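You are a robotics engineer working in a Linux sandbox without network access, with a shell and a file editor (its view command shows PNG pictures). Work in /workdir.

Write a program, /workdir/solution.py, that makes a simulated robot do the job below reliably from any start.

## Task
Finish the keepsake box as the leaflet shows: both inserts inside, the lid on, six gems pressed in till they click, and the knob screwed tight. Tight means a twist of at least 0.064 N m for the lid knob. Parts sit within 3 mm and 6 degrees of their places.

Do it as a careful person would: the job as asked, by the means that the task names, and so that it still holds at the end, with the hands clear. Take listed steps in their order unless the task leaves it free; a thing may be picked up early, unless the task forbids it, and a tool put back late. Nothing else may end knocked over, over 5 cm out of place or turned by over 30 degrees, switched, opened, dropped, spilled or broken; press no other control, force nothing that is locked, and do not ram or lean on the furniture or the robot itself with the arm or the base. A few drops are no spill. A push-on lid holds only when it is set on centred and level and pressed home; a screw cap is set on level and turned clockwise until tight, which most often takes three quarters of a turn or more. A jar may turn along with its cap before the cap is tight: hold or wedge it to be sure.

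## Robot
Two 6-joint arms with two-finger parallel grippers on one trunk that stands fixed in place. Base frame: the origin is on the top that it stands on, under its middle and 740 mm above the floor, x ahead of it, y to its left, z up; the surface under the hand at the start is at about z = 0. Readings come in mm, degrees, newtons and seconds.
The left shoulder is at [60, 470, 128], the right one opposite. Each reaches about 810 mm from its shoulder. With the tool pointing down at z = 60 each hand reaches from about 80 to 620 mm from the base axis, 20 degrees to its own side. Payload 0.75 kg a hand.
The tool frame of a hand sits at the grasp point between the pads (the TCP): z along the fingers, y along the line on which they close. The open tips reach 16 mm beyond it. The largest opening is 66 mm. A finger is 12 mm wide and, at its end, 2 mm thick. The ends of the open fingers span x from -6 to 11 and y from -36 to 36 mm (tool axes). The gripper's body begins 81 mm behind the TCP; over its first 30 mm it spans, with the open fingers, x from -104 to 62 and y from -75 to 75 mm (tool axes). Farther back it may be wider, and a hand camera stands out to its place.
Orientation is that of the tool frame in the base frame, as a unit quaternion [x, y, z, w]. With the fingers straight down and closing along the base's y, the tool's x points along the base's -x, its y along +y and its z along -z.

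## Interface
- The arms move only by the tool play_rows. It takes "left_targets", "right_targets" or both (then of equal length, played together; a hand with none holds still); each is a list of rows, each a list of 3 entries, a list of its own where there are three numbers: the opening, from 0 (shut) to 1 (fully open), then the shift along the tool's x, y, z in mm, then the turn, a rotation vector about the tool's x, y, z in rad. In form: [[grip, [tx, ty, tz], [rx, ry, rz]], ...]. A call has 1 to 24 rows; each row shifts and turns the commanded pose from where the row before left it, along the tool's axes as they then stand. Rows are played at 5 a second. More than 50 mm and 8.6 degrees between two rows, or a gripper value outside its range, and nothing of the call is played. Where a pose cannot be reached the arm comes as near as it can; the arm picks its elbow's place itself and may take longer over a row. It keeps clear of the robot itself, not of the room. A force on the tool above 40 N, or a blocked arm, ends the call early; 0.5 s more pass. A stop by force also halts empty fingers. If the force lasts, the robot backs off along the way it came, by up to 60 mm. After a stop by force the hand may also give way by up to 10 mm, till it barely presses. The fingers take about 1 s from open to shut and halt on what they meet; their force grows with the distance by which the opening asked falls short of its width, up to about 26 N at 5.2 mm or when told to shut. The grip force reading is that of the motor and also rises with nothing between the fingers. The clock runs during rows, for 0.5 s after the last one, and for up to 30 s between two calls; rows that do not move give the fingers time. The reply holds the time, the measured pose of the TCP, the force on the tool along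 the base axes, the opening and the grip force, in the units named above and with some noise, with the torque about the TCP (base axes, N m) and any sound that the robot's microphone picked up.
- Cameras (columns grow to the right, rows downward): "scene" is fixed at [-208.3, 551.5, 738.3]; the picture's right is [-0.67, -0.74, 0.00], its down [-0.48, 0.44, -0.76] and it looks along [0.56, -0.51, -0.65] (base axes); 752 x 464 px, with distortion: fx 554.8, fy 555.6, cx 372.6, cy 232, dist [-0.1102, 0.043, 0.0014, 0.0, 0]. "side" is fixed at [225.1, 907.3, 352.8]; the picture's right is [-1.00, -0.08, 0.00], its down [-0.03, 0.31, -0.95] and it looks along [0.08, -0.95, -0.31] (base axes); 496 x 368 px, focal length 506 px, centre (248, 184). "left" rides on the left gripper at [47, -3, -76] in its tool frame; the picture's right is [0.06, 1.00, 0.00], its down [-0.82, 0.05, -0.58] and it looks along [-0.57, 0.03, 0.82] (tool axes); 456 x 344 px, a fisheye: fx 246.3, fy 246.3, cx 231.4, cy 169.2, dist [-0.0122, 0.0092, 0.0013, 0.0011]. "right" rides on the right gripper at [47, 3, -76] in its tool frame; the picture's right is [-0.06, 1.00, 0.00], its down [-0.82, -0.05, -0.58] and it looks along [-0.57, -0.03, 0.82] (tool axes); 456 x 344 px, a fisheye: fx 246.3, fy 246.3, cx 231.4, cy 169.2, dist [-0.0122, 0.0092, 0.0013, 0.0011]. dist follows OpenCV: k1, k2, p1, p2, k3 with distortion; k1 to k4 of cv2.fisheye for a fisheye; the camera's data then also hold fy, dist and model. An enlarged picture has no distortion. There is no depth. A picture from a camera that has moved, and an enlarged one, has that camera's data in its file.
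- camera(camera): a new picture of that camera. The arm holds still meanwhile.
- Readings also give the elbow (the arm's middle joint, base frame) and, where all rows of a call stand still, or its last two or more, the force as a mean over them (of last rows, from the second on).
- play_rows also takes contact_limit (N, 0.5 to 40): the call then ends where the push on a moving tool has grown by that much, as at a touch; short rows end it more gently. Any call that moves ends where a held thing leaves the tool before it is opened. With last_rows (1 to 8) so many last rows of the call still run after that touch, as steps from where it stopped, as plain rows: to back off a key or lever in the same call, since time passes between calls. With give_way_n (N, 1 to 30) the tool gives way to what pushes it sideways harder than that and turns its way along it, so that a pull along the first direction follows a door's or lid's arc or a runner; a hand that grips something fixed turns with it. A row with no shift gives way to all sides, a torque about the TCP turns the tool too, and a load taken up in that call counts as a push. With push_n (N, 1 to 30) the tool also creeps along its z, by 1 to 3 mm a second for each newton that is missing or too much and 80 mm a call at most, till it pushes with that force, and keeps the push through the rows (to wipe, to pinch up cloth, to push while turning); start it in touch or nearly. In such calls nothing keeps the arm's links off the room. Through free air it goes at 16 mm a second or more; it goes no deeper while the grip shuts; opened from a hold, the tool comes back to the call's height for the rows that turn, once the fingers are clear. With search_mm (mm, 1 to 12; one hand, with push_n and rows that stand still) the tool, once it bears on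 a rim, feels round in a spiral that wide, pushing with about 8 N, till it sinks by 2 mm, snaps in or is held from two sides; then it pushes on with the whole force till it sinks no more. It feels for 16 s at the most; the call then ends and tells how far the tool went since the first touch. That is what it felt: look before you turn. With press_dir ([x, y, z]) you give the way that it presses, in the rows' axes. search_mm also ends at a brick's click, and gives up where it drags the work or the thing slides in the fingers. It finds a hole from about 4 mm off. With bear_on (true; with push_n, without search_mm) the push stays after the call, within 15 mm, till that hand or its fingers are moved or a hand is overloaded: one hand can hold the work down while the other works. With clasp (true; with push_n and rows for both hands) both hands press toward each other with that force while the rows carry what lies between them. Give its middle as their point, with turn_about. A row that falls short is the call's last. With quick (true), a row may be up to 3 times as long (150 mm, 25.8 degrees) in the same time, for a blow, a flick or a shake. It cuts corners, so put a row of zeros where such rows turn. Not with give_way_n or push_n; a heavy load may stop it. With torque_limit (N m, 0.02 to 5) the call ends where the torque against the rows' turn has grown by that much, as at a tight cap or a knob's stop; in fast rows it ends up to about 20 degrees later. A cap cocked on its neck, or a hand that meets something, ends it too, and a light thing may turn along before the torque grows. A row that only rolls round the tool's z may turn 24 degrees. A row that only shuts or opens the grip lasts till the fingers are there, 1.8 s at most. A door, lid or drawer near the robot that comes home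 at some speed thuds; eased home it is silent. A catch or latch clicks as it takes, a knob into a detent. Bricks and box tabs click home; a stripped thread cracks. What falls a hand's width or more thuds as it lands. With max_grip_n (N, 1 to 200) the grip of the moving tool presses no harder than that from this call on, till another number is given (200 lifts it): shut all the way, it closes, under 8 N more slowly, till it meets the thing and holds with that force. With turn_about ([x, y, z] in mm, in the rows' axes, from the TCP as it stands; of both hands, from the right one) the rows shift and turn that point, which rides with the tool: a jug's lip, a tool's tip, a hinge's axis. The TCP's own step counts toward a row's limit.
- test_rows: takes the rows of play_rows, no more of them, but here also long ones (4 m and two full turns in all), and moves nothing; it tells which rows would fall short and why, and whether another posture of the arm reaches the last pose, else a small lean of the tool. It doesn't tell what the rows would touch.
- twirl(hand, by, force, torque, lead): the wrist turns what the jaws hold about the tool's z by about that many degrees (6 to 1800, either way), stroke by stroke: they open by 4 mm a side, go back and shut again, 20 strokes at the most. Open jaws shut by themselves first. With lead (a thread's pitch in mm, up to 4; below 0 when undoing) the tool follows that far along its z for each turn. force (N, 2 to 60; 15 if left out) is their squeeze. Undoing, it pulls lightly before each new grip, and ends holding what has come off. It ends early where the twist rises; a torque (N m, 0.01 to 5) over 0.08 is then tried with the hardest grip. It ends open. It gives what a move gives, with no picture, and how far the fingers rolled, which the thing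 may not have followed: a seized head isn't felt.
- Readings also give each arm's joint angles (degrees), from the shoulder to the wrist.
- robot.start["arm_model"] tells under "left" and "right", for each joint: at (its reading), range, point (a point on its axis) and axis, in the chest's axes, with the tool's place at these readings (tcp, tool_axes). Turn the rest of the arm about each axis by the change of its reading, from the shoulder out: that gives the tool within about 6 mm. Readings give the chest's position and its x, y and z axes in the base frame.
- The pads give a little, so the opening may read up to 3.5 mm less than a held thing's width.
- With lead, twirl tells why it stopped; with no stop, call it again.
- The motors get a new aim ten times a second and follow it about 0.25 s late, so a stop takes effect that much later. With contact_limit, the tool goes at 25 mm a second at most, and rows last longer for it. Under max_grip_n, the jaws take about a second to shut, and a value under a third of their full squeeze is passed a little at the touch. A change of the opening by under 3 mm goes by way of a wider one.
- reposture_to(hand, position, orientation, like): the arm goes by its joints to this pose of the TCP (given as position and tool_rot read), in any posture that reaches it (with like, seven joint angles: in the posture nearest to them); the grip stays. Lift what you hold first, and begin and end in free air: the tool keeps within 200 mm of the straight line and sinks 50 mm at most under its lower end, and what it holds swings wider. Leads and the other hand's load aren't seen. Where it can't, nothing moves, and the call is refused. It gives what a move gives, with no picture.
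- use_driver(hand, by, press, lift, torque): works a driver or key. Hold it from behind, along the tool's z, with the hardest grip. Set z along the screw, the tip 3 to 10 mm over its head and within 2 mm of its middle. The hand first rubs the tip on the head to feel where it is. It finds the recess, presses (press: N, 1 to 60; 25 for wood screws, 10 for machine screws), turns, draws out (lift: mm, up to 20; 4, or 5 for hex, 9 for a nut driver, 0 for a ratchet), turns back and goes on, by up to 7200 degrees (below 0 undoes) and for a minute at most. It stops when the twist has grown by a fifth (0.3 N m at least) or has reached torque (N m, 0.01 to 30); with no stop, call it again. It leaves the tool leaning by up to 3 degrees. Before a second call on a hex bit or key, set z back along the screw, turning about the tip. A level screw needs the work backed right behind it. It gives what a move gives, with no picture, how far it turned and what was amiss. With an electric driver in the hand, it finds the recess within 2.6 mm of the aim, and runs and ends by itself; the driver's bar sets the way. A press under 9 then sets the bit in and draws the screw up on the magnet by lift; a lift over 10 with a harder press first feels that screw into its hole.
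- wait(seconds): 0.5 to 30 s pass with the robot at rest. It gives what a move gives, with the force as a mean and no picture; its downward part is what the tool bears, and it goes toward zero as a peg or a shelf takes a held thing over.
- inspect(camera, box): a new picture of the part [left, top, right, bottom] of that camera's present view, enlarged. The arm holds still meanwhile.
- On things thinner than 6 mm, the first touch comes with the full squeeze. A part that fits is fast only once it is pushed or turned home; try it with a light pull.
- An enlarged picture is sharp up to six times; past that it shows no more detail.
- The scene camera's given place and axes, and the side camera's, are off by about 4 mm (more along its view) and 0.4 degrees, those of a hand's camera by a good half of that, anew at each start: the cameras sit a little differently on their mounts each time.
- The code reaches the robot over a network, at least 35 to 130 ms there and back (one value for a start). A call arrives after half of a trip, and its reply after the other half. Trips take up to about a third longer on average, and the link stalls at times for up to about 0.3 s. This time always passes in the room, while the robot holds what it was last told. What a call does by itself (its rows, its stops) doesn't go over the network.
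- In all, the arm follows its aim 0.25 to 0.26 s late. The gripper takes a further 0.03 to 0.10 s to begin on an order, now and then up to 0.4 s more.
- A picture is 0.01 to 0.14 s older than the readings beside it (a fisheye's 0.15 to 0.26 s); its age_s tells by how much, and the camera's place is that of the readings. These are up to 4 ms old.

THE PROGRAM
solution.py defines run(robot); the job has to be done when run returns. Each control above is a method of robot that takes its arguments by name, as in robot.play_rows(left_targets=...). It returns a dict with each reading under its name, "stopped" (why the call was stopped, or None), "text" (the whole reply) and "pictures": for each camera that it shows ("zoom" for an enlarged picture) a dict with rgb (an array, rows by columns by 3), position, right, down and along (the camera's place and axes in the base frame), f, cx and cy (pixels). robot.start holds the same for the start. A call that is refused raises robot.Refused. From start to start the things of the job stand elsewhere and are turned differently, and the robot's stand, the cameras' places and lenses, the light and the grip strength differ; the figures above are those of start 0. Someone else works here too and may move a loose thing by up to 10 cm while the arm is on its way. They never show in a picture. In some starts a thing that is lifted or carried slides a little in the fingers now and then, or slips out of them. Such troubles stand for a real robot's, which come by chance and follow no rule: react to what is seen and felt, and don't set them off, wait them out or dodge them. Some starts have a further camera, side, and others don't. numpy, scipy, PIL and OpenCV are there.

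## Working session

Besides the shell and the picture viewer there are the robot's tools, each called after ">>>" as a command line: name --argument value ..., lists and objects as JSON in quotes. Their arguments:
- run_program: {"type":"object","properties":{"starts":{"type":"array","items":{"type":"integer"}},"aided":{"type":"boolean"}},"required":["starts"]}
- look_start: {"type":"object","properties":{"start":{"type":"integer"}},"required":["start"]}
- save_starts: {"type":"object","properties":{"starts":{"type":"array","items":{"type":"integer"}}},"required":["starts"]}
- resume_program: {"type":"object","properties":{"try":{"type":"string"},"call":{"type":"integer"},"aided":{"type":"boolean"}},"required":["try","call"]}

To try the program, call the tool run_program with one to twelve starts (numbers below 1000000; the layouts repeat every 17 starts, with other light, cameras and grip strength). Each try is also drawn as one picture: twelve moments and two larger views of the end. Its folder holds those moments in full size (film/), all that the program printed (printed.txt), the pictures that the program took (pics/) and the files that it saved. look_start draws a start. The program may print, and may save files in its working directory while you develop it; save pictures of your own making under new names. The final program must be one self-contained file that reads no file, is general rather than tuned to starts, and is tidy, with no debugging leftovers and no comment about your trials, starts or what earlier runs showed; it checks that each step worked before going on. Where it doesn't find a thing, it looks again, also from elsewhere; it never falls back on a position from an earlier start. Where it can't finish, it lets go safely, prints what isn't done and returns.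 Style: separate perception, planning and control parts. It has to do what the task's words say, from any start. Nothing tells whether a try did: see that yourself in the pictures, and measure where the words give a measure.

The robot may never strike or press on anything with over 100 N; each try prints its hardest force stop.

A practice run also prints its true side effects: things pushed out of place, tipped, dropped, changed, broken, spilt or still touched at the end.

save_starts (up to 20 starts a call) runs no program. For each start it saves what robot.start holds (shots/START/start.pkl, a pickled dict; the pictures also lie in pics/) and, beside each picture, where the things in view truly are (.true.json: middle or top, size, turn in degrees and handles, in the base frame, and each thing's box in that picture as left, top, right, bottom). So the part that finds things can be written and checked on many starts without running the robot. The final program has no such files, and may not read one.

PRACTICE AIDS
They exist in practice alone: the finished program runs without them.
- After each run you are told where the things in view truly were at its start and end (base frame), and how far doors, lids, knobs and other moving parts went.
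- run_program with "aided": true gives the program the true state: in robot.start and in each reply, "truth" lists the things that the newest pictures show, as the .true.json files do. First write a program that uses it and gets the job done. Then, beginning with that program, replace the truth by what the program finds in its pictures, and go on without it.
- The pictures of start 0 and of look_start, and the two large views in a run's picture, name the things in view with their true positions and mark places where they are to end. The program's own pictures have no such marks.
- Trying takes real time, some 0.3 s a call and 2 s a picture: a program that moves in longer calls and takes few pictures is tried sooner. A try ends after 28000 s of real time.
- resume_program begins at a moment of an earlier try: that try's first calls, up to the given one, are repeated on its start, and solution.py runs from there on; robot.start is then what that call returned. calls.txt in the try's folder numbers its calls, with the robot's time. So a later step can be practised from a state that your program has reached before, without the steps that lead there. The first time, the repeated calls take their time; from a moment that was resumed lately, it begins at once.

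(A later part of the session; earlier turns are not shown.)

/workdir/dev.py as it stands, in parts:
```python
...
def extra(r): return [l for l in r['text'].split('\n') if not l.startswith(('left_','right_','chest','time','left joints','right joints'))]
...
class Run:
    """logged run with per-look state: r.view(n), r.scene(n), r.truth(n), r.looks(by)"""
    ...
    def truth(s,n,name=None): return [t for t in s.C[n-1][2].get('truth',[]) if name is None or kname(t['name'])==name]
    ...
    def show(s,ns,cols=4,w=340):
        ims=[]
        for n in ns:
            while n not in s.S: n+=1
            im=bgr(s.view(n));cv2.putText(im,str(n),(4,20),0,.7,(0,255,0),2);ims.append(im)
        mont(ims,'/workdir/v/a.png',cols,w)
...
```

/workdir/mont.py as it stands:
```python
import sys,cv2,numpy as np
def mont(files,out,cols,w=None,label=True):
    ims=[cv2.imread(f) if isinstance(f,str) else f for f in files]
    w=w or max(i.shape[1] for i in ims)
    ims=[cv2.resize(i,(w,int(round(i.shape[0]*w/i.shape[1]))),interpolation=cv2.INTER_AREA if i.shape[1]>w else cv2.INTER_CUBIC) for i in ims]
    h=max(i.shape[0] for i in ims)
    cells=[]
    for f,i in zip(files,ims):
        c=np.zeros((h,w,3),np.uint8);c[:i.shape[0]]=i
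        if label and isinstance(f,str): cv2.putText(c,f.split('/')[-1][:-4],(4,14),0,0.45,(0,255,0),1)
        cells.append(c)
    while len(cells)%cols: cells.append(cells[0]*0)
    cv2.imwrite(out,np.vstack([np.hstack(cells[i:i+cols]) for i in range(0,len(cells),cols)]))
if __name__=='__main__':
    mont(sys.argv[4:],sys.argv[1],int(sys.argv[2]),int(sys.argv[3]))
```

>>> run_program --starts '[429,194,188,203,426,403,409,413,330,242,322,416]' --aided true

```text
start 429: the program ran to its end; ended at 363 s after 148 calls; force stops 0; side effects: none; picture: runs/045_start429/film.png
truly, at the start (base frame, mm): ring insert middle [285.0, 319.0, 20.0], turned 148.0 degrees; earring insert middle [420.0, -400.0, 11.0], turned -49.0 degrees; keepsake box lid middle [269.0, 129.0, 20.0], turned 88.0 degrees; oval gem middle [292.0, 2.0, 14.0], turned 89.0 degrees; oval gem middle [227.0, -193.0, 14.0], turned 178.0 degrees; square gem middle [446.0, -67.0, 14.0], turned 139.0 degrees; square gem middle [205.0, 27.0, 14.0], turned 59.0 degrees; round gem middle [291.0, -394.0, 6.0], turned -90.0 degrees; round gem middle [259.0, -340.0, 6.0], turned 52.0 degrees; lid knob middle [219.0, -310.0, 22.0], turned -105.0 degrees; yellow oval gem middle [320.0, -173.0, 14.0], turned -70.0 degrees; keepsake box middle [370.0, 37.0, 28.0], turned -90.0 degrees; red square gem middle [265.0, -228.0, 14.0], turned -70.0 degrees; keepsake box project board middle [350.0, 37.0, 4.0], turned -90.0 degrees; keepsake box leaflet middle [605.0, 12.0, 133.0], turned -90.0 degrees
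truly, at the end (base frame, mm): ring insert middle [369.0, 85.0, 26.0], turned 90.0 degrees; earring insert middle [370.0, -19.0, 25.0], turned 90.0 degrees; keepsake box lid middle [269.0, 129.0, 20.0], turned 88.0 degrees; oval gem middle [292.0, 2.0, 14.0], turned 89.0 degrees; oval gem middle [227.0, -193.0, 14.0], turned 177.0 degrees; square gem middle [446.0, -67.0, 14.0], turned 139.0 degrees; square gem middle [205.0, 27.0, 14.0], turned 59.0 degrees; round gem middle [291.0, -394.0, 6.0], turned -90.0 degrees; round gem middle [259.0, -340.0, 6.0], turned 52.0 degrees; lid knob middle [219.0, -310.0, 22.0], turned -105.0 degrees; red square gem middle [265.0, -228.0, 14.0], turned -70.0 degrees; pink t-shirt middle [326.0, 576.0, 32.0], its own corners (two of the hem, then the upper outer ends) [[241.0, 562.0, 2.0], [318.0, 580.0, 1.0], [374.0, 478.0, 1.0], [269.0, 650.0, 1.0]], the middle of its top edge [416.0, 549.0, 2.0], 20% lying open; yellow oval gem middle [320.0, -173.0, 14.0], turned -70.0 degrees; keepsake box project board middle [350.0, 37.0, 4.0], turned -90.0 degrees; keepsake box middle [369.0, 33.0, 28.0], turned -90.0 degrees
Fitting the earring insert: the earring insert isn't where it was.
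The keepsake box is finished.

start 194: the program ran to its end; ended at 306 s after 121 calls; force stops 0; side effects: none; picture: runs/045_start194/film.png
truly, at the start (base frame, mm): ring insert middle [206.0, 394.0, 20.0], turned 38.0 degrees; earring insert middle [188.0, -282.0, 18.0], turned -139.0 degrees; keepsake box lid middle [354.0, 370.0, 20.0], turned -77.0 degrees; oval gem middle [155.0, 43.0, 14.0], turned 65.0 degrees; oval gem middle [247.0, -22.0, 14.0], turned -111.0 degrees; square gem middle [171.0, -202.0, 14.0], turned -30.0 degrees; square gem middle [197.0, 167.0, 14.0], turned 166.0 degrees; round gem middle [444.0, -251.0, 14.0], turned -178.0 degrees; round gem middle [254.0, 55.0, 14.0], turned 20.0 degrees; lid knob middle [344.0, -151.0, 22.0], turned -165.0 degrees; keepsake box middle [320.0, 87.0, 28.0], turned -90.0 degrees; keepsake box project board middle [300.0, 87.0, 4.0], turned -90.0 degrees; yellow oval gem middle [270.0, -123.0, 14.0], turned -70.0 degrees; red square gem middle [215.0, -178.0, 14.0], turned -70.0 degrees; keepsake box leaflet middle [556.0, 90.0, 133.0], turned -89.0 degrees; pink t-shirt middle [276.0, 627.0, 32.0], its own corners (two of the hem, then the upper outer ends) [[190.0, 612.0, 2.0], [267.0, 631.0, 1.0], [324.0, 528.0, 1.0], [219.0, 700.0, 1.0]], the middle of its top edge [365.0, 599.0, 2.0], 20% lying open
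truly, at the end (base frame, mm): ring insert middle [320.0, 140.0, 26.0], turned -90.0 degrees; earring insert middle [319.0, 36.0, 25.0], turned 90.0 degrees; keepsake box lid middle [354.0, 370.0, 20.0], turned -77.0 degrees; oval gem middle [155.0, 43.0, 14.0], turned 65.0 degrees; oval gem middle [247.0, -22.0, 14.0], turned -111.0 degrees; square gem middle [171.0, -202.0, 14.0], turned -30.0 degrees; square gem middle [197.0, 167.0, 14.0], turned 166.0 degrees; round gem middle [444.0, -251.0, 14.0], turned -178.0 degrees; round gem middle [254.0, 55.0, 14.0], turned 20.0 degrees; lid knob middle [344.0, -151.0, 22.0], turned -165.0 degrees; pink t-shirt middle [276.0, 627.0, 32.0], its own corners (two of the hem, then the upper outer ends) [[190.0, 612.0, 2.0], [267.0, 631.0, 1.0], [324.0, 528.0, 1.0], [219.0, 700.0, 1.0]], the middle of its top edge [365.0, 599.0, 2.0], 20% lying open; red square gem middle [215.0, -178.0, 14.0], turned -70.0 degrees; yellow oval gem middle [270.0, -123.0, 14.0], turned -70.0 degrees; keepsake box middle [319.0, 88.0, 28.0], turned -90.0 degrees; keepsake box project board middle [300.0, 87.0, 4.0], turned -90.0 degrees
The keepsake box is finished.

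start 188: the program ran to its end; ended at 239 s after 102 calls; force stops 0; side effects: none; picture: runs/045_start188/film.png
truly, at the start (base frame, mm): ring insert middle [278.0, 351.0, 20.0], turned 105.0 degrees; earring insert middle [167.0, -109.0, 16.0], turned 33.0 degrees; keepsake box lid middle [499.0, 360.0, 20.0], turned -1.0 degrees; oval gem middle [435.0, 14.0, 14.0], turned -30.0 degrees; oval gem middle [465.0, -88.0, 14.0], turned -12.0 degrees; square gem middle [294.0, -3.0, 14.0], turned 54.0 degrees; square gem middle [348.0, -74.0, 14.0], turned 145.0 degrees; round gem middle [239.0, 81.0, 14.0], turned 105.0 degrees; round gem middle [484.0, -263.0, 14.0], turned 2.0 degrees; lid knob middle [227.0, -10.0, 22.0], turned -21.0 degrees; yellow oval gem middle [320.0, -123.0, 14.0], turned -70.0 degrees; red square gem middle [265.0, -178.0, 14.0], turned -70.0 degrees; keepsake box middle [370.0, 87.0, 28.0], turned -90.0 degrees; keepsake box project board middle [350.0, 87.0, 4.0], turned -90.0 degrees; keepsake box leaflet middle [600.0, 87.0, 133.0], turned -90.0 degrees
truly, at the end (base frame, mm): ring insert middle [368.0, 137.0, 26.0], turned 90.0 degrees; earring insert middle [369.0, 33.0, 25.0], turned -90.0 degrees; keepsake box lid middle [499.0, 360.0, 20.0], turned -1.0 degrees; oval gem middle [435.0, 14.0, 14.0], turned -30.0 degrees; oval gem middle [465.0, -88.0, 14.0], turned -12.0 degrees; square gem middle [294.0, -3.0, 14.0], turned 54.0 degrees; square gem middle [348.0, -74.0, 14.0], turned 145.0 degrees; round gem middle [239.0, 81.0, 14.0], turned 105.0 degrees; round gem middle [484.0, -263.0, 14.0], turned 2.0 degrees; lid knob middle [227.0, -10.0, 22.0], turned -21.0 degrees; red square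 gem middle [265.0, -178.0, 14.0], turned -70.0 degrees; pink t-shirt middle [326.0, 627.0, 32.0], its own corners (two of the hem, then the upper outer ends) [[240.0, 612.0, 2.0], [317.0, 631.0, 1.0], [374.0, 528.0, 1.0], [269.0, 700.0, 1.0]], the middle of its top edge [415.0, 599.0, 2.0], 20% lying open; yellow oval gem middle [320.0, -123.0, 14.0], turned -70.0 degrees; keepsake box middle [369.0, 85.0, 28.0], turned -90.0 degrees; keepsake box project board middle [350.0, 87.0, 4.0], turned -90.0 degrees
The keepsake box is finished.

start 203: the program ran to its end; ended at 263 s after 110 calls; force stops 0; side effects: none; picture: runs/045_start203/film.png
truly, at the start (base frame, mm): ring insert middle [167.0, 255.0, 20.0], turned -97.0 degrees; earring insert middle [356.0, -94.0, 19.0], turned -173.0 degrees; keepsake box lid middle [233.0, 397.0, 20.0], turned -153.0 degrees; oval gem middle [265.0, 97.0, 14.0], turned 17.0 degrees; oval gem middle [457.0, -202.0, 11.0], turned -123.0 degrees; square gem middle [428.0, 1.0, 14.0], turned 113.0 degrees; square gem middle [162.0, -16.0, 14.0], turned -39.0 degrees; round gem middle [392.0, -335.0, 6.0], turned -48.0 degrees; round gem middle [367.0, -291.0, 6.0], turned 180.0 degrees; lid knob middle [488.0, -153.0, 14.0], turned 173.0 degrees; keepsake box middle [320.0, 87.0, 28.0], turned -90.0 degrees; yellow oval gem middle [270.0, -123.0, 14.0], turned -70.0 degrees; keepsake box project board middle [300.0, 87.0, 4.0], turned -90.0 degrees; red square gem middle [215.0, -178.0, 14.0], turned -70.0 degrees; keepsake box leaflet middle [552.0, 109.0, 133.0], turned -90.0 degrees
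truly, at the end (base frame, mm): ring insert middle [319.0, 137.0, 26.0], turned -90.0 degrees; earring insert middle [321.0, 35.0, 25.0], turned -90.0 degrees; keepsake box lid middle [233.0, 397.0, 20.0], turned -153.0 degrees; oval gem middle [233.0, 136.0, 14.0], turned 6.0 degrees; oval gem middle [458.0, -202.0, 11.0], turned -123.0 degrees; square gem middle [428.0, 1.0, 14.0], turned 113.0 degrees; square gem middle [162.0, -16.0, 14.0], turned -39.0 degrees; round gem middle [392.0, -335.0, 6.0], turned -48.0 degrees; round gem middle [367.0, -291.0, 6.0], turned 180.0 degrees; lid knob middle [488.0, -153.0, 14.0], turned 173.0 degrees; pink t-shirt middle [276.0, 627.0, 32.0], its own corners (two of the hem, then the upper outer ends) [[190.0, 612.0, 2.0], [267.0, 631.0, 1.0], [324.0, 528.0, 1.0], [219.0, 700.0, 1.0]], the middle of its top edge [365.0, 599.0, 2.0], 20% lying open; red square gem middle [215.0, -178.0, 14.0], turned -70.0 degrees; yellow oval gem middle [270.0, -123.0, 14.0], turned -70.0 degrees; keepsake box middle [320.0, 86.0, 28.0], turned -90.0 degrees; keepsake box project board middle [300.0, 87.0, 4.0], turned -90.0 degrees
The keepsake box is finished.

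start 426: the program ran to its end; ended at 276 s after 115 calls; force stops 0; side effects: none; picture: runs/045_start426/film.png
truly, at the start (base frame, mm): ring insert middle [278.0, 351.0, 20.0], turned 105.0 degrees; earring insert middle [167.0, -109.0, 16.0], turned 33.0 degrees; keepsake box lid middle [499.0, 360.0, 20.0], turned -1.0 degrees; oval gem middle [435.0, 14.0, 14.0], turned -30.0 degrees; oval gem middle [465.0, -88.0, 14.0], turned -12.0 degrees; square gem middle [294.0, -3.0, 14.0], turned 54.0 degrees; square gem middle [348.0, -74.0, 14.0], turned 145.0 degrees; round gem middle [239.0, 81.0, 14.0], turned 105.0 degrees; round gem middle [484.0, -263.0, 14.0], turned 2.0 degrees; lid knob middle [227.0, -10.0, 22.0], turned -21.0 degrees; yellow oval gem middle [320.0, -123.0, 14.0], turned -70.0 degrees; red square gem middle [265.0, -178.0, 14.0], turned -70.0 degrees; keepsake box middle [370.0, 87.0, 28.0], turned -90.0 degrees; keepsake box project board middle [350.0, 87.0, 4.0], turned -90.0 degrees; keepsake box leaflet middle [600.0, 87.0, 133.0], turned -90.0 degrees; pink t-shirt middle [326.0, 627.0, 32.0], its own corners (two of the hem, then the upper outer ends) [[240.0, 612.0, 2.0], [317.0, 631.0, 1.0], [374.0, 528.0, 1.0], [269.0, 700.0, 1.0]], the middle of its top edge [415.0, 599.0, 2.0], 20% lying open
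truly, at the end (base frame, mm): ring insert middle [369.0, 137.0, 26.0], turned 90.0 degrees; earring insert middle [368.0, 33.0, 25.0], turned -90.0 degrees; keepsake box lid middle [499.0, 360.0, 20.0], turned -1.0 degrees; oval gem middle [435.0, 14.0, 14.0], turned -30.0 degrees; oval gem middle [465.0, -88.0, 14.0], turned -12.0 degrees; square gem middle [294.0, -3.0, 14.0], turned 54.0 degrees; square gem middle [348.0, -74.0, 14.0], turned 145.0 degrees; round gem middle [239.0, 81.0, 14.0], turned 105.0 degrees; round gem middle [484.0, -263.0, 14.0], turned 2.0 degrees; lid knob middle [227.0, -10.0, 22.0], turned -21.0 degrees; red square gem middle [265.0, -178.0, 14.0], turned -70.0 degrees; pink t-shirt middle [326.0, 627.0, 32.0], its own corners (two of the hem, then the upper outer ends) [[240.0, 612.0, 2.0], [317.0, 631.0, 1.0], [374.0, 528.0, 1.0], [269.0, 700.0, 1.0]], the middle of its top edge [415.0, 599.0, 2.0], 20% lying open; yellow oval gem middle [320.0, -123.0, 14.0], turned -70.0 degrees; keepsake box middle [369.0, 85.0, 28.0], turned -90.0 degrees; keepsake box project board middle [350.0, 87.0, 4.0], turned -90.0 degrees
The keepsake box is finished.

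start 403: the program ran to its end; ended at 355 s after 151 calls; force stops 1, the hardest at 49 N; side effects: none; picture: runs/045_start403/film.png
truly, at the start (base frame, mm): ring insert middle [167.0, 309.0, 20.0], turned 57.0 degrees; earring insert middle [230.0, -280.0, 18.0], turned -10.0 degrees; keepsake box lid middle [400.0, 263.0, 20.0], turned -88.0 degrees; oval gem middle [309.0, 249.0, 14.0], turned 93.0 degrees; oval gem middle [409.0, -84.0, 14.0], turned -85.0 degrees; square gem middle [271.0, -194.0, 14.0], turned 61.0 degrees; square gem middle [184.0, -102.0, 14.0], turned 21.0 degrees; round gem middle [316.0, -54.0, 14.0], turned 162.0 degrees; round gem middle [173.0, -201.0, 14.0], turned 38.0 degrees; lid knob middle [397.0, -133.0, 22.0], turned 111.0 degrees; yellow oval gem middle [270.0, -123.0, 14.0], turned -70.0 degrees; keepsake box middle [320.0, 87.0, 28.0], turned -90.0 degrees; keepsake box project board middle [300.0, 87.0, 4.0], turned -90.0 degrees; red square gem middle [215.0, -178.0, 14.0], turned -70.0 degrees; keepsake box leaflet middle [550.0, 87.0, 133.0], turned -90.0 degrees
truly, at the end (base frame, mm): ring insert middle [318.0, 140.0, 26.0], turned 91.0 degrees; earring insert middle [319.0, 36.0, 25.0], turned -90.0 degrees; keepsake box lid middle [400.0, 263.0, 20.0], turned -87.0 degrees; oval gem middle [309.0, 249.0, 14.0], turned 93.0 degrees; oval gem middle [409.0, -84.0, 14.0], turned -84.0 degrees; square gem middle [271.0, -194.0, 14.0], turned 61.0 degrees; square gem middle [184.0, -102.0, 14.0], turned 21.0 degrees; round gem middle [316.0, -54.0, 14.0], turned 162.0 degrees; round gem middle [173.0, -201.0, 14.0], turned 38.0 degrees; lid knob middle [397.0, -133.0, 22.0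], turned 111.0 degrees; pink t-shirt middle [276.0, 626.0, 32.0], its own corners (two of the hem, then the upper outer ends) [[191.0, 612.0, 2.0], [268.0, 630.0, 1.0], [324.0, 528.0, 1.0], [219.0, 700.0, 1.0]], the middle of its top edge [366.0, 599.0, 2.0], 20% lying open; red square gem middle [215.0, -178.0, 14.0], turned -70.0 degrees; yellow oval gem middle [270.0, -123.0, 14.0], turned -70.0 degrees; keepsake box middle [319.0, 88.0, 28.0], turned -90.0 degrees; keepsake box project board middle [300.0, 87.0, 4.0], turned -90.0 degrees
Fitting the ring insert: the fingers missed the ring insert.
The keepsake box is finished.

start 409: the program ran to its end; ended at 275 s after 112 calls; force stops 0; side effects: none; picture: runs/045_start409/film.png
truly, at the start (base frame, mm): ring insert middle [278.0, 351.0, 20.0], turned 105.0 degrees; earring insert middle [167.0, -109.0, 16.0], turned 33.0 degrees; keepsake box lid middle [499.0, 360.0, 20.0], turned -1.0 degrees; oval gem middle [435.0, 14.0, 14.0], turned -30.0 degrees; oval gem middle [465.0, -88.0, 14.0], turned -12.0 degrees; square gem middle [294.0, -3.0, 14.0], turned 54.0 degrees; square gem middle [348.0, -74.0, 14.0], turned 145.0 degrees; round gem middle [239.0, 81.0, 14.0], turned 105.0 degrees; round gem middle [484.0, -263.0, 14.0], turned 2.0 degrees; lid knob middle [227.0, -10.0, 22.0], turned -21.0 degrees; yellow oval gem middle [320.0, -123.0, 14.0], turned -70.0 degrees; red square gem middle [265.0, -178.0, 14.0], turned -70.0 degrees; keepsake box middle [370.0, 87.0, 28.0], turned -90.0 degrees; keepsake box project board middle [350.0, 87.0, 4.0], turned -90.0 degrees; keepsake box leaflet middle [600.0, 87.0, 133.0], turned -90.0 degrees; pink t-shirt middle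 [326.0, 627.0, 32.0], its own corners (two of the hem, then the upper outer ends) [[240.0, 612.0, 2.0], [317.0, 631.0, 1.0], [374.0, 528.0, 1.0], [269.0, 700.0, 1.0]], the middle of its top edge [415.0, 599.0, 2.0], 20% lying open
truly, at the end (base frame, mm): ring insert middle [369.0, 138.0, 26.0], turned 90.0 degrees; earring insert middle [370.0, 34.0, 25.0], turned -90.0 degrees; keepsake box lid middle [499.0, 360.0, 20.0], turned -1.0 degrees; oval gem middle [435.0, 14.0, 14.0], turned -30.0 degrees; oval gem middle [465.0, -88.0, 14.0], turned -12.0 degrees; square gem middle [294.0, -3.0, 14.0], turned 54.0 degrees; square gem middle [348.0, -74.0, 14.0], turned 145.0 degrees; round gem middle [239.0, 81.0, 14.0], turned 105.0 degrees; round gem middle [484.0, -263.0, 14.0], turned 2.0 degrees; lid knob middle [227.0, -10.0, 22.0], turned -21.0 degrees; red square gem middle [265.0, -178.0, 14.0], turned -70.0 degrees; pink t-shirt middle [326.0, 627.0, 32.0], its own corners (two of the hem, then the upper outer ends) [[240.0, 612.0, 2.0], [317.0, 631.0, 1.0], [374.0, 528.0, 1.0], [269.0, 700.0, 1.0]], the middle of its top edge [415.0, 599.0, 2.0], 20% lying open; yellow oval gem middle [320.0, -123.0, 14.0], turned -70.0 degrees; keepsake box middle [369.0, 86.0, 28.0], turned -90.0 degrees; keepsake box project board middle [350.0, 87.0, 4.0], turned -90.0 degrees
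The keepsake box is finished.

start 413: the program ran to its end; ended at 259 s after 107 calls; force stops 0; side effects: none; picture: runs/045_start413/film.png
truly, at the start (base frame, mm): ring insert middle [226.0, 63.0, 20.0], turned -74.0 degrees; earring insert middle [428.0, -386.0, 16.0], turned -2.0 degrees; keepsake box lid middle [433.0, 272.0, 20.0], turned 93.0 degrees; oval gem middle [275.0, -133.0, 14.0], turned -15.0 degrees; oval gem middle [243.0, -347.0, 14.0], turned -30.0 degrees; square gem middle [131.0, -57.0, 6.0], turned -3.0 degrees; square gem middle [432.0, 8.0, 14.0], turned 11.0 degrees; round gem middle [510.0, -293.0, 6.0], turned 135.0 degrees; round gem middle [556.0, -279.0, 6.0], turned 110.0 degrees; lid knob middle [417.0, -452.0, 14.0], turned -130.0 degrees; keepsake box middle [370.0, -13.0, 28.0], turned -90.0 degrees; keepsake box project board middle [350.0, -13.0, 4.0], turned -90.0 degrees; yellow oval gem middle [320.0, -223.0, 14.0], turned -70.0 degrees; red square gem middle [265.0, -278.0, 14.0], turned -70.0 degrees; keepsake box leaflet middle [602.0, 12.0, 133.0], turned -90.0 degrees
truly, at the end (base frame, mm): ring insert middle [368.0, 41.0, 26.0], turned -90.0 degrees; earring insert middle [368.0, -62.0, 25.0], turned 90.0 degrees; keepsake box lid middle [433.0, 272.0, 20.0], turned 93.0 degrees; oval gem middle [275.0, -133.0, 14.0], turned -15.0 degrees; oval gem middle [243.0, -347.0, 14.0], turned -30.0 degrees; square gem middle [131.0, -57.0, 6.0], turned -3.0 degrees; square gem middle [432.0, 8.0, 14.0], turned 11.0 degrees; round gem middle [510.0, -293.0, 6.0], turned 135.0 degrees; round gem middle [556.0, -279.0, 6.0], turned 110.0 degrees; lid knob middle [417.0, -452.0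, 14.0], turned -130.0 degrees; red square gem middle [265.0, -278.0, 14.0], turned -70.0 degrees; pink t-shirt middle [326.0, 527.0, 32.0], its own corners (two of the hem, then the upper outer ends) [[240.0, 512.0, 2.0], [318.0, 531.0, 1.0], [374.0, 428.0, 1.0], [269.0, 600.0, 1.0]], the middle of its top edge [415.0, 499.0, 2.0], 20% lying open; yellow oval gem middle [320.0, -223.0, 14.0], turned -70.0 degrees
The keepsake box is finished.

start 330: the program ran to its end; ended at 269 s after 112 calls; force stops 0; side effects: none; picture: runs/045_start330/film.png
truly, at the start (base frame, mm): ring insert middle [206.0, 394.0, 20.0], turned 38.0 degrees; earring insert middle [188.0, -282.0, 18.0], turned -139.0 degrees; keepsake box lid middle [354.0, 370.0, 20.0], turned -77.0 degrees; oval gem middle [155.0, 43.0, 14.0], turned 65.0 degrees; oval gem middle [247.0, -22.0, 14.0], turned -111.0 degrees; square gem middle [171.0, -202.0, 14.0], turned -30.0 degrees; square gem middle [197.0, 167.0, 14.0], turned 166.0 degrees; round gem middle [444.0, -251.0, 14.0], turned -178.0 degrees; round gem middle [254.0, 55.0, 14.0], turned 19.0 degrees; lid knob middle [344.0, -151.0, 22.0], turned -166.0 degrees; pink t-shirt middle [276.0, 626.0, 32.0], its own corners (two of the hem, then the upper outer ends) [[191.0, 612.0, 2.0], [268.0, 630.0, 1.0], [324.0, 528.0, 1.0], [219.0, 700.0, 1.0]], the middle of its top edge [366.0, 599.0, 2.0], 20% lying open; red square gem middle [215.0, -178.0, 14.0], turned -70.0 degrees; yellow oval gem middle [270.0, -123.0, 14.0], turned -70.0 degrees
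truly, at the end (base frame, mm): ring insert middle [320.0, 140.0, 26.0], turned -90.0 degrees; earring insert middle [321.0, 36.0, 25.0], turned 90.0 degrees; keepsake box lid middle [354.0, 370.0, 20.0], turned -77.0 degrees; oval gem middle [155.0, 43.0, 14.0], turned 65.0 degrees; oval gem middle [247.0, -22.0, 14.0], turned -111.0 degrees; square gem middle [171.0, -202.0, 14.0], turned -30.0 degrees; square gem middle [197.0, 167.0, 14.0], turned 166.0 degrees; round gem middle [444.0, -251.0, 14.0], turned -178.0 degrees; round gem middle [254.0, 55.0, 14.0], turned 20.0 degrees; lid knob middle [344.0, -151.0, 22.0], turned -165.0 degrees; pink t-shirt middle [276.0, 626.0, 32.0], its own corners (two of the hem, then the upper outer ends) [[191.0, 612.0, 2.0], [268.0, 630.0, 1.0], [324.0, 528.0, 1.0], [219.0, 700.0, 1.0]], the middle of its top edge [366.0, 599.0, 2.0], 20% lying open; red square gem middle [215.0, -178.0, 14.0], turned -70.0 degrees; yellow oval gem middle [270.0, -123.0, 14.0], turned -70.0 degrees; keepsake box middle [320.0, 88.0, 28.0], turned -90.0 degrees; keepsake box project board middle [300.0, 87.0, 4.0], turned -90.0 degrees
The keepsake box is finished.

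start 242: the program ran to its end; ended at 282 s after 116 calls; force stops 0; side effects: none; picture: runs/045_start242/film.png
truly, at the start (base frame, mm): ring insert middle [285.0, 319.0, 20.0], turned 148.0 degrees; earring insert middle [420.0, -400.0, 11.0], turned -49.0 degrees; keepsake box lid middle [269.0, 129.0, 20.0], turned 88.0 degrees; oval gem middle [292.0, 2.0, 14.0], turned 89.0 degrees; oval gem middle [227.0, -193.0, 14.0], turned 178.0 degrees; square gem middle [446.0, -67.0, 14.0], turned 139.0 degrees; square gem middle [205.0, 27.0, 14.0], turned 59.0 degrees; round gem middle [291.0, -394.0, 6.0], turned -90.0 degrees; round gem middle [259.0, -340.0, 6.0], turned 52.0 degrees; lid knob middle [219.0, -310.0, 22.0], turned -105.0 degrees; yellow oval gem middle [320.0, -173.0, 14.0], turned -70.0 degrees; red square gem middle [265.0, -228.0, 14.0], turned -70.0 degrees; keepsake box middle [370.0, 37.0, 28.0], turned -90.0 degrees; keepsake box project board middle [350.0, 37.0, 4.0], turned -90.0 degrees; keepsake box leaflet middle [605.0, 12.0, 133.0], turned -90.0 degrees
truly, at the end (base frame, mm): ring insert middle [368.0, 88.0, 26.0], turned 90.0 degrees; earring insert middle [370.0, -15.0, 25.0], turned 90.0 degrees; keepsake box lid middle [269.0, 129.0, 20.0], turned 88.0 degrees; oval gem middle [292.0, 2.0, 14.0], turned 89.0 degrees; oval gem middle [227.0, -193.0, 14.0], turned 178.0 degrees; square gem middle [446.0, -67.0, 14.0], turned 139.0 degrees; square gem middle [205.0, 27.0, 14.0], turned 59.0 degrees; round gem middle [291.0, -394.0, 6.0], turned -90.0 degrees; round gem middle [259.0, -340.0, 6.0], turned 52.0 degrees; lid knob middle [219.0, -310.0, 22.0], turned -105.0 degrees; red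 square gem middle [265.0, -228.0, 14.0], turned -70.0 degrees; pink t-shirt middle [326.0, 576.0, 32.0], its own corners (two of the hem, then the upper outer ends) [[241.0, 562.0, 2.0], [318.0, 580.0, 1.0], [374.0, 478.0, 1.0], [269.0, 650.0, 1.0]], the middle of its top edge [416.0, 549.0, 2.0], 20% lying open; yellow oval gem middle [320.0, -173.0, 14.0], turned -70.0 degrees; keepsake box middle [369.0, 36.0, 28.0], turned -90.0 degrees; keepsake box project board middle [350.0, 37.0, 4.0], turned -90.0 degrees
The keepsake box is finished.

start 322: the program ran to its end; ended at 260 s after 107 calls; force stops 0; side effects: none; picture: runs/045_start322/film.png
truly, at the start (base frame, mm): ring insert middle [167.0, 255.0, 20.0], turned -97.0 degrees; earring insert middle [356.0, -94.0, 19.0], turned -173.0 degrees; keepsake box lid middle [233.0, 397.0, 20.0], turned -153.0 degrees; oval gem middle [265.0, 97.0, 14.0], turned 17.0 degrees; oval gem middle [457.0, -202.0, 11.0], turned -123.0 degrees; square gem middle [428.0, 1.0, 14.0], turned 113.0 degrees; square gem middle [162.0, -16.0, 14.0], turned -39.0 degrees; round gem middle [392.0, -335.0, 6.0], turned -48.0 degrees; round gem middle [367.0, -291.0, 6.0], turned 180.0 degrees; lid knob middle [488.0, -153.0, 14.0], turned 173.0 degrees; yellow oval gem middle [270.0, -123.0, 14.0], turned -70.0 degrees; keepsake box middle [320.0, 87.0, 28.0], turned -90.0 degrees; red square gem middle [215.0, -178.0, 14.0], turned -70.0 degrees; keepsake box project board middle [300.0, 87.0, 4.0], turned -90.0 degrees; keepsake box leaflet middle [552.0, 109.0, 133.0], turned -90.0 degrees; pink t-shirt middle [276.0, 627.0, 32.0], its own corners (two of the hem, then the upper outer ends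) [[190.0, 612.0, 2.0], [267.0, 631.0, 1.0], [324.0, 528.0, 1.0], [219.0, 700.0, 1.0]], the middle of its top edge [365.0, 599.0, 2.0], 20% lying open
truly, at the end (base frame, mm): ring insert middle [319.0, 137.0, 26.0], turned -90.0 degrees; earring insert middle [320.0, 33.0, 25.0], turned -90.0 degrees; keepsake box lid middle [233.0, 397.0, 20.0], turned -153.0 degrees; oval gem middle [265.0, 97.0, 14.0], turned 17.0 degrees; oval gem middle [458.0, -202.0, 11.0], turned -123.0 degrees; square gem middle [428.0, 1.0, 14.0], turned 113.0 degrees; square gem middle [162.0, -16.0, 14.0], turned -39.0 degrees; round gem middle [392.0, -335.0, 6.0], turned -48.0 degrees; round gem middle [367.0, -291.0, 6.0], turned 180.0 degrees; lid knob middle [488.0, -153.0, 14.0], turned 173.0 degrees; pink t-shirt middle [276.0, 627.0, 32.0], its own corners (two of the hem, then the upper outer ends) [[190.0, 612.0, 2.0], [267.0, 631.0, 1.0], [324.0, 528.0, 1.0], [219.0, 700.0, 1.0]], the middle of its top edge [365.0, 599.0, 2.0], 20% lying open; red square gem middle [215.0, -178.0, 14.0], turned -70.0 degrees; yellow oval gem middle [270.0, -123.0, 14.0], turned -70.0 degrees; keepsake box middle [319.0, 85.0, 28.0], turned -90.0 degrees; keepsake box project board middle [300.0, 87.0, 4.0], turned -90.0 degrees
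The keepsake box is finished.

start 416: the program ran to its end; ended at 253 s after 106 calls; force stops 0; side effects: none; picture: runs/045_start416/film.png
truly, at the start (base frame, mm): ring insert middle [403.0, 74.0, 20.0], turned -110.0 degrees; earring insert middle [152.0, -50.0, 19.0], turned -86.0 degrees; keepsake box lid middle [234.0, 360.0, 20.0], turned -88.0 degrees; oval gem middle [354.0, -190.0, 14.0], turned -77.0 degrees; oval gem middle [351.0, -62.0, 14.0], turned -154.0 degrees; square gem middle [409.0, -250.0, 14.0], turned -13.0 degrees; square gem middle [197.0, 107.0, 14.0], turned -179.0 degrees; round gem middle [208.0, -258.0, 14.0], turned 72.0 degrees; round gem middle [351.0, -299.0, 6.0], turned -11.0 degrees; lid knob middle [409.0, -81.0, 22.0], turned 69.0 degrees; keepsake box middle [320.0, 87.0, 28.0], turned -90.0 degrees; keepsake box project board middle [300.0, 87.0, 4.0], turned -90.0 degrees; yellow oval gem middle [270.0, -123.0, 14.0], turned -70.0 degrees; keepsake box leaflet middle [553.0, 87.0, 133.0], turned -89.0 degrees; red square gem middle [215.0, -178.0, 14.0], turned -70.0 degrees
truly, at the end (base frame, mm): ring insert middle [319.0, 137.0, 26.0], turned -90.0 degrees; earring insert middle [320.0, 33.0, 25.0], turned 90.0 degrees; keepsake box lid middle [234.0, 360.0, 20.0], turned -88.0 degrees; oval gem middle [354.0, -190.0, 14.0], turned -77.0 degrees; oval gem middle [351.0, -62.0, 14.0], turned -154.0 degrees; square gem middle [409.0, -250.0, 14.0], turned -13.0 degrees; square gem middle [197.0, 107.0, 14.0], turned -179.0 degrees; round gem middle [208.0, -258.0, 14.0], turned 72.0 degrees; round gem middle [351.0, -299.0, 6.0], turned -11.0 degrees; lid knob middle [409.0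, -81.0, 22.0], turned 69.0 degrees; pink t-shirt middle [276.0, 626.0, 32.0], its own corners (two of the hem, then the upper outer ends) [[191.0, 612.0, 2.0], [268.0, 630.0, 1.0], [324.0, 528.0, 1.0], [219.0, 700.0, 1.0]], the middle of its top edge [366.0, 599.0, 2.0], 20% lying open; red square gem middle [215.0, -178.0, 14.0], turned -70.0 degrees; yellow oval gem middle [270.0, -123.0, 14.0], turned -70.0 degrees; keepsake box middle [320.0, 85.0, 28.0], turned -90.0 degrees; keepsake box project board middle [300.0, 87.0, 4.0], turned -90.0 degrees
The keepsake box is finished.
```

```bash
cd /workdir && export OMP_NUM_THREADS=1 && python3 t131.py 045; awk '/SETBACK/{print; exit} {print}' runs/045_start403/notes.txt | tail -22 | cut -c1-200;  awk '/SETBACK/{print; exit} {print}' runs/045_start429/notes.txt | tail -7 | cut -c1-200
```

```text
045 188 ring l 0 dn -0.1 c 5 F 1 dep 9 6 10 34 34 34 off 1 1 tilt 1 op -0.2 box 0 0 T
045 188 earr r -12 dn 0.5 c 5 F 2 dep 8 4 9 34 34 34 off 1 1 tilt 1 op -0.3 box 0 0 T
045 194 ring l 24 dn -1.0 c 4 F -0 dep 7 4 9 34 34 34 off 1 1 tilt 1 op 0.8 box 0 0 T
045 194 earr r 12 dn -0.4 c 5 F 2 dep 10 6 12 34 34 34 off 1 1 tilt 1 op -1.1 box 0 0 T
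045 203 ring l 0 dn 0.3 c 3 F 2 dep 9 6 10 34 34 34 off 1 1 tilt 1 op 0.1 box 0 0 T
045 203 earr r -12 dn 0.2 c 3 F -1 dep 7 3 9 34 34 34 off 1 1 tilt 1 op -0.9 box 0 0 T
045 242 ring l 0 dn -0.5 c 4 F 2 dep 8 6 11 34 34 34 off 1 1 tilt 1 op 0.3 box 0 0 T
045 242 earr r 0 dn 0.1 c 4 F 2 dep 9 5 10 34 34 34 off 1 1 tilt 1 op 0.8 box 0 0 T
045 322 ring l 0 dn 0.2 c 3 F 1 dep 9 6 11 34 34 34 off 1 1 tilt 1 op -0.1 box 0 0 T
045 322 earr r -12 dn 0.7 c 5 F 3 dep 7 4 9 34 34 34 off 1 1 tilt 1 op 1.1 box 0 0 T
045 330 ring l 24 dn -0.6 c 3 F 1 dep 8 3 9 34 34 34 off 1 1 tilt 1 op 0.9 box 0 0 T
045 330 earr r 12 dn 0.3 c 6 F -1 dep 9 8 12 34 34 34 off 1 1 tilt 1 op 0.0 box 0 0 T
045 403 ring l 0 dn -1.5 c 4 F 1 dep 9 6 12 34 34 34 off 1 1 tilt 0 op 0.5 box 0 0 T
045 403 earr r -12 dn 0.1 c 6 F 2 dep 9 4 10 34 34 34 off 1 0 tilt 1 op -0.2 box 0 0 T
045 409 ring l 0 dn -1.3 c 5 F 2 dep 9 6 12 34 34 34 off 1 1 tilt 1 op -1.1 box 0 0 T
045 409 earr r -12 dn -0.7 c 4 F 5 dep 7 4 11 34 34 34 off 1 1 tilt 0 op 0.3 box 0 0 T
045 413 ring l 0 dn -0.5 c 6 F 2 dep 8 6 11 34 34 34 off 1 1 tilt 1 op -0.9 box 0 0 T
045 413 earr r 0 dn 0.0 c 3 F -2 dep 8 7 11 34 34 34 off 0 0 tilt 1 op -0.1 box 0 0 T
045 416 ring l 0 dn 0.4 c 3 F 1 dep 8 6 11 34 34 34 off 2 1 tilt 1 op 0.5 box 0 0 T
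045 416 earr l 0 dn 0.2 c 2 F 2 dep 9 4 10 34 34 34 off 0 1 tilt 1 op 0.1 box 0 0 T
045 426 ring l 0 dn -1.2 c 5 F 1 dep 7 6 11 34 34 34 off 1 1 tilt 1 op -0.6 box 0 0 T
045 426 earr r -12 dn -0.9 c 6 F -0 dep 9 6 10 34 34 34 off 1 1 tilt 1 op 0.6 box 0 -1 T
045 429 ring l 0 dn 0.6 c 4 F 2 dep 9 6 10 34 34 34 off -1 1 tilt 0 op 0.3 box 0 0 T
045 429 earr r 0 dn -1.0 c 4 F 4 dep 9 5 12 34 34 34 off 1 1 tilt 1 op 0.7 box 0 0 T
24 found lid 0.57 [400. 264.   4.]
24 found square gem 0.98 [ 184. -102.    4.]
24 found oval gem 0.97 [306. 250.   4.]
24 found square gem 0.95 [ 270. -194.    4.]
24 found oval gem 0.94 [410. -82.   4.]
24 found round gem 0.86 [316. -52.   4.]
24 found spare red gem 0.85 [ 214. -178.    4.]
24 found knob 0.82 [ 398. -132.    4.]
24 found round gem 0.79 [ 172. -202.    4.]
24 found spare yellow gem 0.50 [ 270. -122.    4.]
27 examine ring insert left [0.78] [0.16]
27 lies [165.59 309.16  22.63] 0.16 56.52
27 PLAN the ring insert left 180 0 True 9.82 [317.7  138.68  13.  ] 0.00
29 fit box 0.83 0.73 522 [ 0.78 -0.44  0.01  0.17 -0.03 -0.4 ]
31 fit ring insert 0.62 0.48 187 [ 0.02 -0.39 -0.88  0.36 -0.51  0.12]
32 poised 1 1.02 [-0.51 -0.35  0.02]
33 fit ring insert 0.66 0.54 364 [ 0.16 -0.13  0.31  0.31 -0.36 -0.  ]
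33 poised 0 0.93 [-0.89 -0.03  0.02]
35 lowered [ 3.94 -6.15  9.08 -2.21 -0.94  0.27]
36 REPLY left None stopped in row 1 (left hand): the force on the tool passed its limit at 49 N (the readings are from after the stop); the commanded pose is now the measured one []
36 gripped 54.00 46.00
37 SETBACK the ring insert the fingers missed the ring insert
63 SEATED? the ring insert True [370.0, 89.0, 26.0] 0 90.00
67 examine earring insert right [0.94] [0.46]
67 lies [ 421.38 -398.13    9.68] 0.46 130.66
67 PLAN the earring insert right 180 0 True 9.36 [372.96  -9.96  13.27] 0.34
69 fit box 0.76 0.64 522 [-1.47 -1.62 -0.18  0.08 -0.14  0.18]
72 fit earring insert 0.00 0.00 278 [0. 0. 0. 0. 0. 0.]
72 SETBACK the earring insert the earring insert isn't where it was
```

```bash
cd /workdir && export OMP_NUM_THREADS=1 && cat > t132.py <<'E'
from dev import *
r=Run('045_start403');side='left'
for n in range(30,40):
    nm,kw,rep=r.C[n-1]
    if side+'_position' in rep: print(n,len(kw.get('left_targets',[])),np.array(rep[side+'_position']),np.array(rep[side+'_wrist_force']),np.array(rep['left_joint angles']),rep[side+'_grip_width'],[(t['centre'],t['yaw'],t['tilt']) for t in r.truth(n,'ring insert')],[l for l in extra(rep) if 'truth' not in l][:2])
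r.show([31,33],2,500)
E
rm -f v/a.png; python3 t132.py | cut -c1-330; ls runs/045_start403/film
```

```text
30 18 [170.1 303.1  85.3] [1.8 0.8 4.5] [ 57.9 -24.4   0.  142.5  -1.5  60.6 -67.1] 60.1 [([167.0, 309.0, 20.0], 57.0, 0)] []
32 19 [171.2 297.1  58. ] [0.5 1.2 0.3] [ 58.9 -23.6   0.  148.2  -2.3  48.4 -66.1] 60.1 [([167.0, 309.0, 20.0], 57.0, 0)] []
34 7 [170.  299.4  48.2] [-3.1  4.1 10.2] [ 58.9 -20.6   0.  148.1  -2.4  48.4 -65.8] 60.1 [([167.0, 309.0, 20.0], 57.0, 2)] []
35 6 [170.4 298.4  46.9] [-5.1  9.8 34.8] [ 59.  -19.2   0.  147.2  -2.4  49.2 -65.7] 60.5 [([167.0, 309.0, 20.0], 57.0, 3)] []
36 3 [167.6 300.6  46.8] [ 0.  -0.9  1.4] [ 59.1 -19.2   0.  147.2  -1.9  50.2 -65.9] 54.0 [([167.0, 309.0, 22.0], 57.0, 5)] ['stops so far: 1, the hardest at 49 N', 'stopped in row 1 (left hand): the force on the tool passed its limit at 49 N (the readings are from after the stop); the commanded pose is now the measured one']
37 3 [167.7 300.5  46.8] [-1.9 -0.4  3.2] [ 59.  -19.2   0.  147.2  -1.8  50.1 -66.1] 60.1 [([165.0, 310.0, 24.0], 57.0, 12)] ['stops so far: 1, the hardest at 49 N']
38 9 [166.3 303.4  92.6] [ 0.   0.2 -5.7] [ 59.  -25.3   0.  141.5  -1.7  63.  -66.3] 60.1 [([168.0, 308.0, 20.0], 57.0, 0)] ['stops so far: 1, the hardest at 49 N']
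39 22 [317.1 177.8 211.8] [-6.2  6.8 -5. ] [ 49.5   5.9   0.   85.8  -1.6  88.6 -12.9] 65.9 [([168.0, 308.0, 20.0], 57.0, 0)] ['stops so far: 1, the hardest at 49 N']
00_0s.png
01_22s.png
02_46s.png
03_88s.png
04_108s.png
05_130s.png
06_154s.png
07_184s.png
08_218s.png
09_263s.png
10_311s.png
11_355s.png
```

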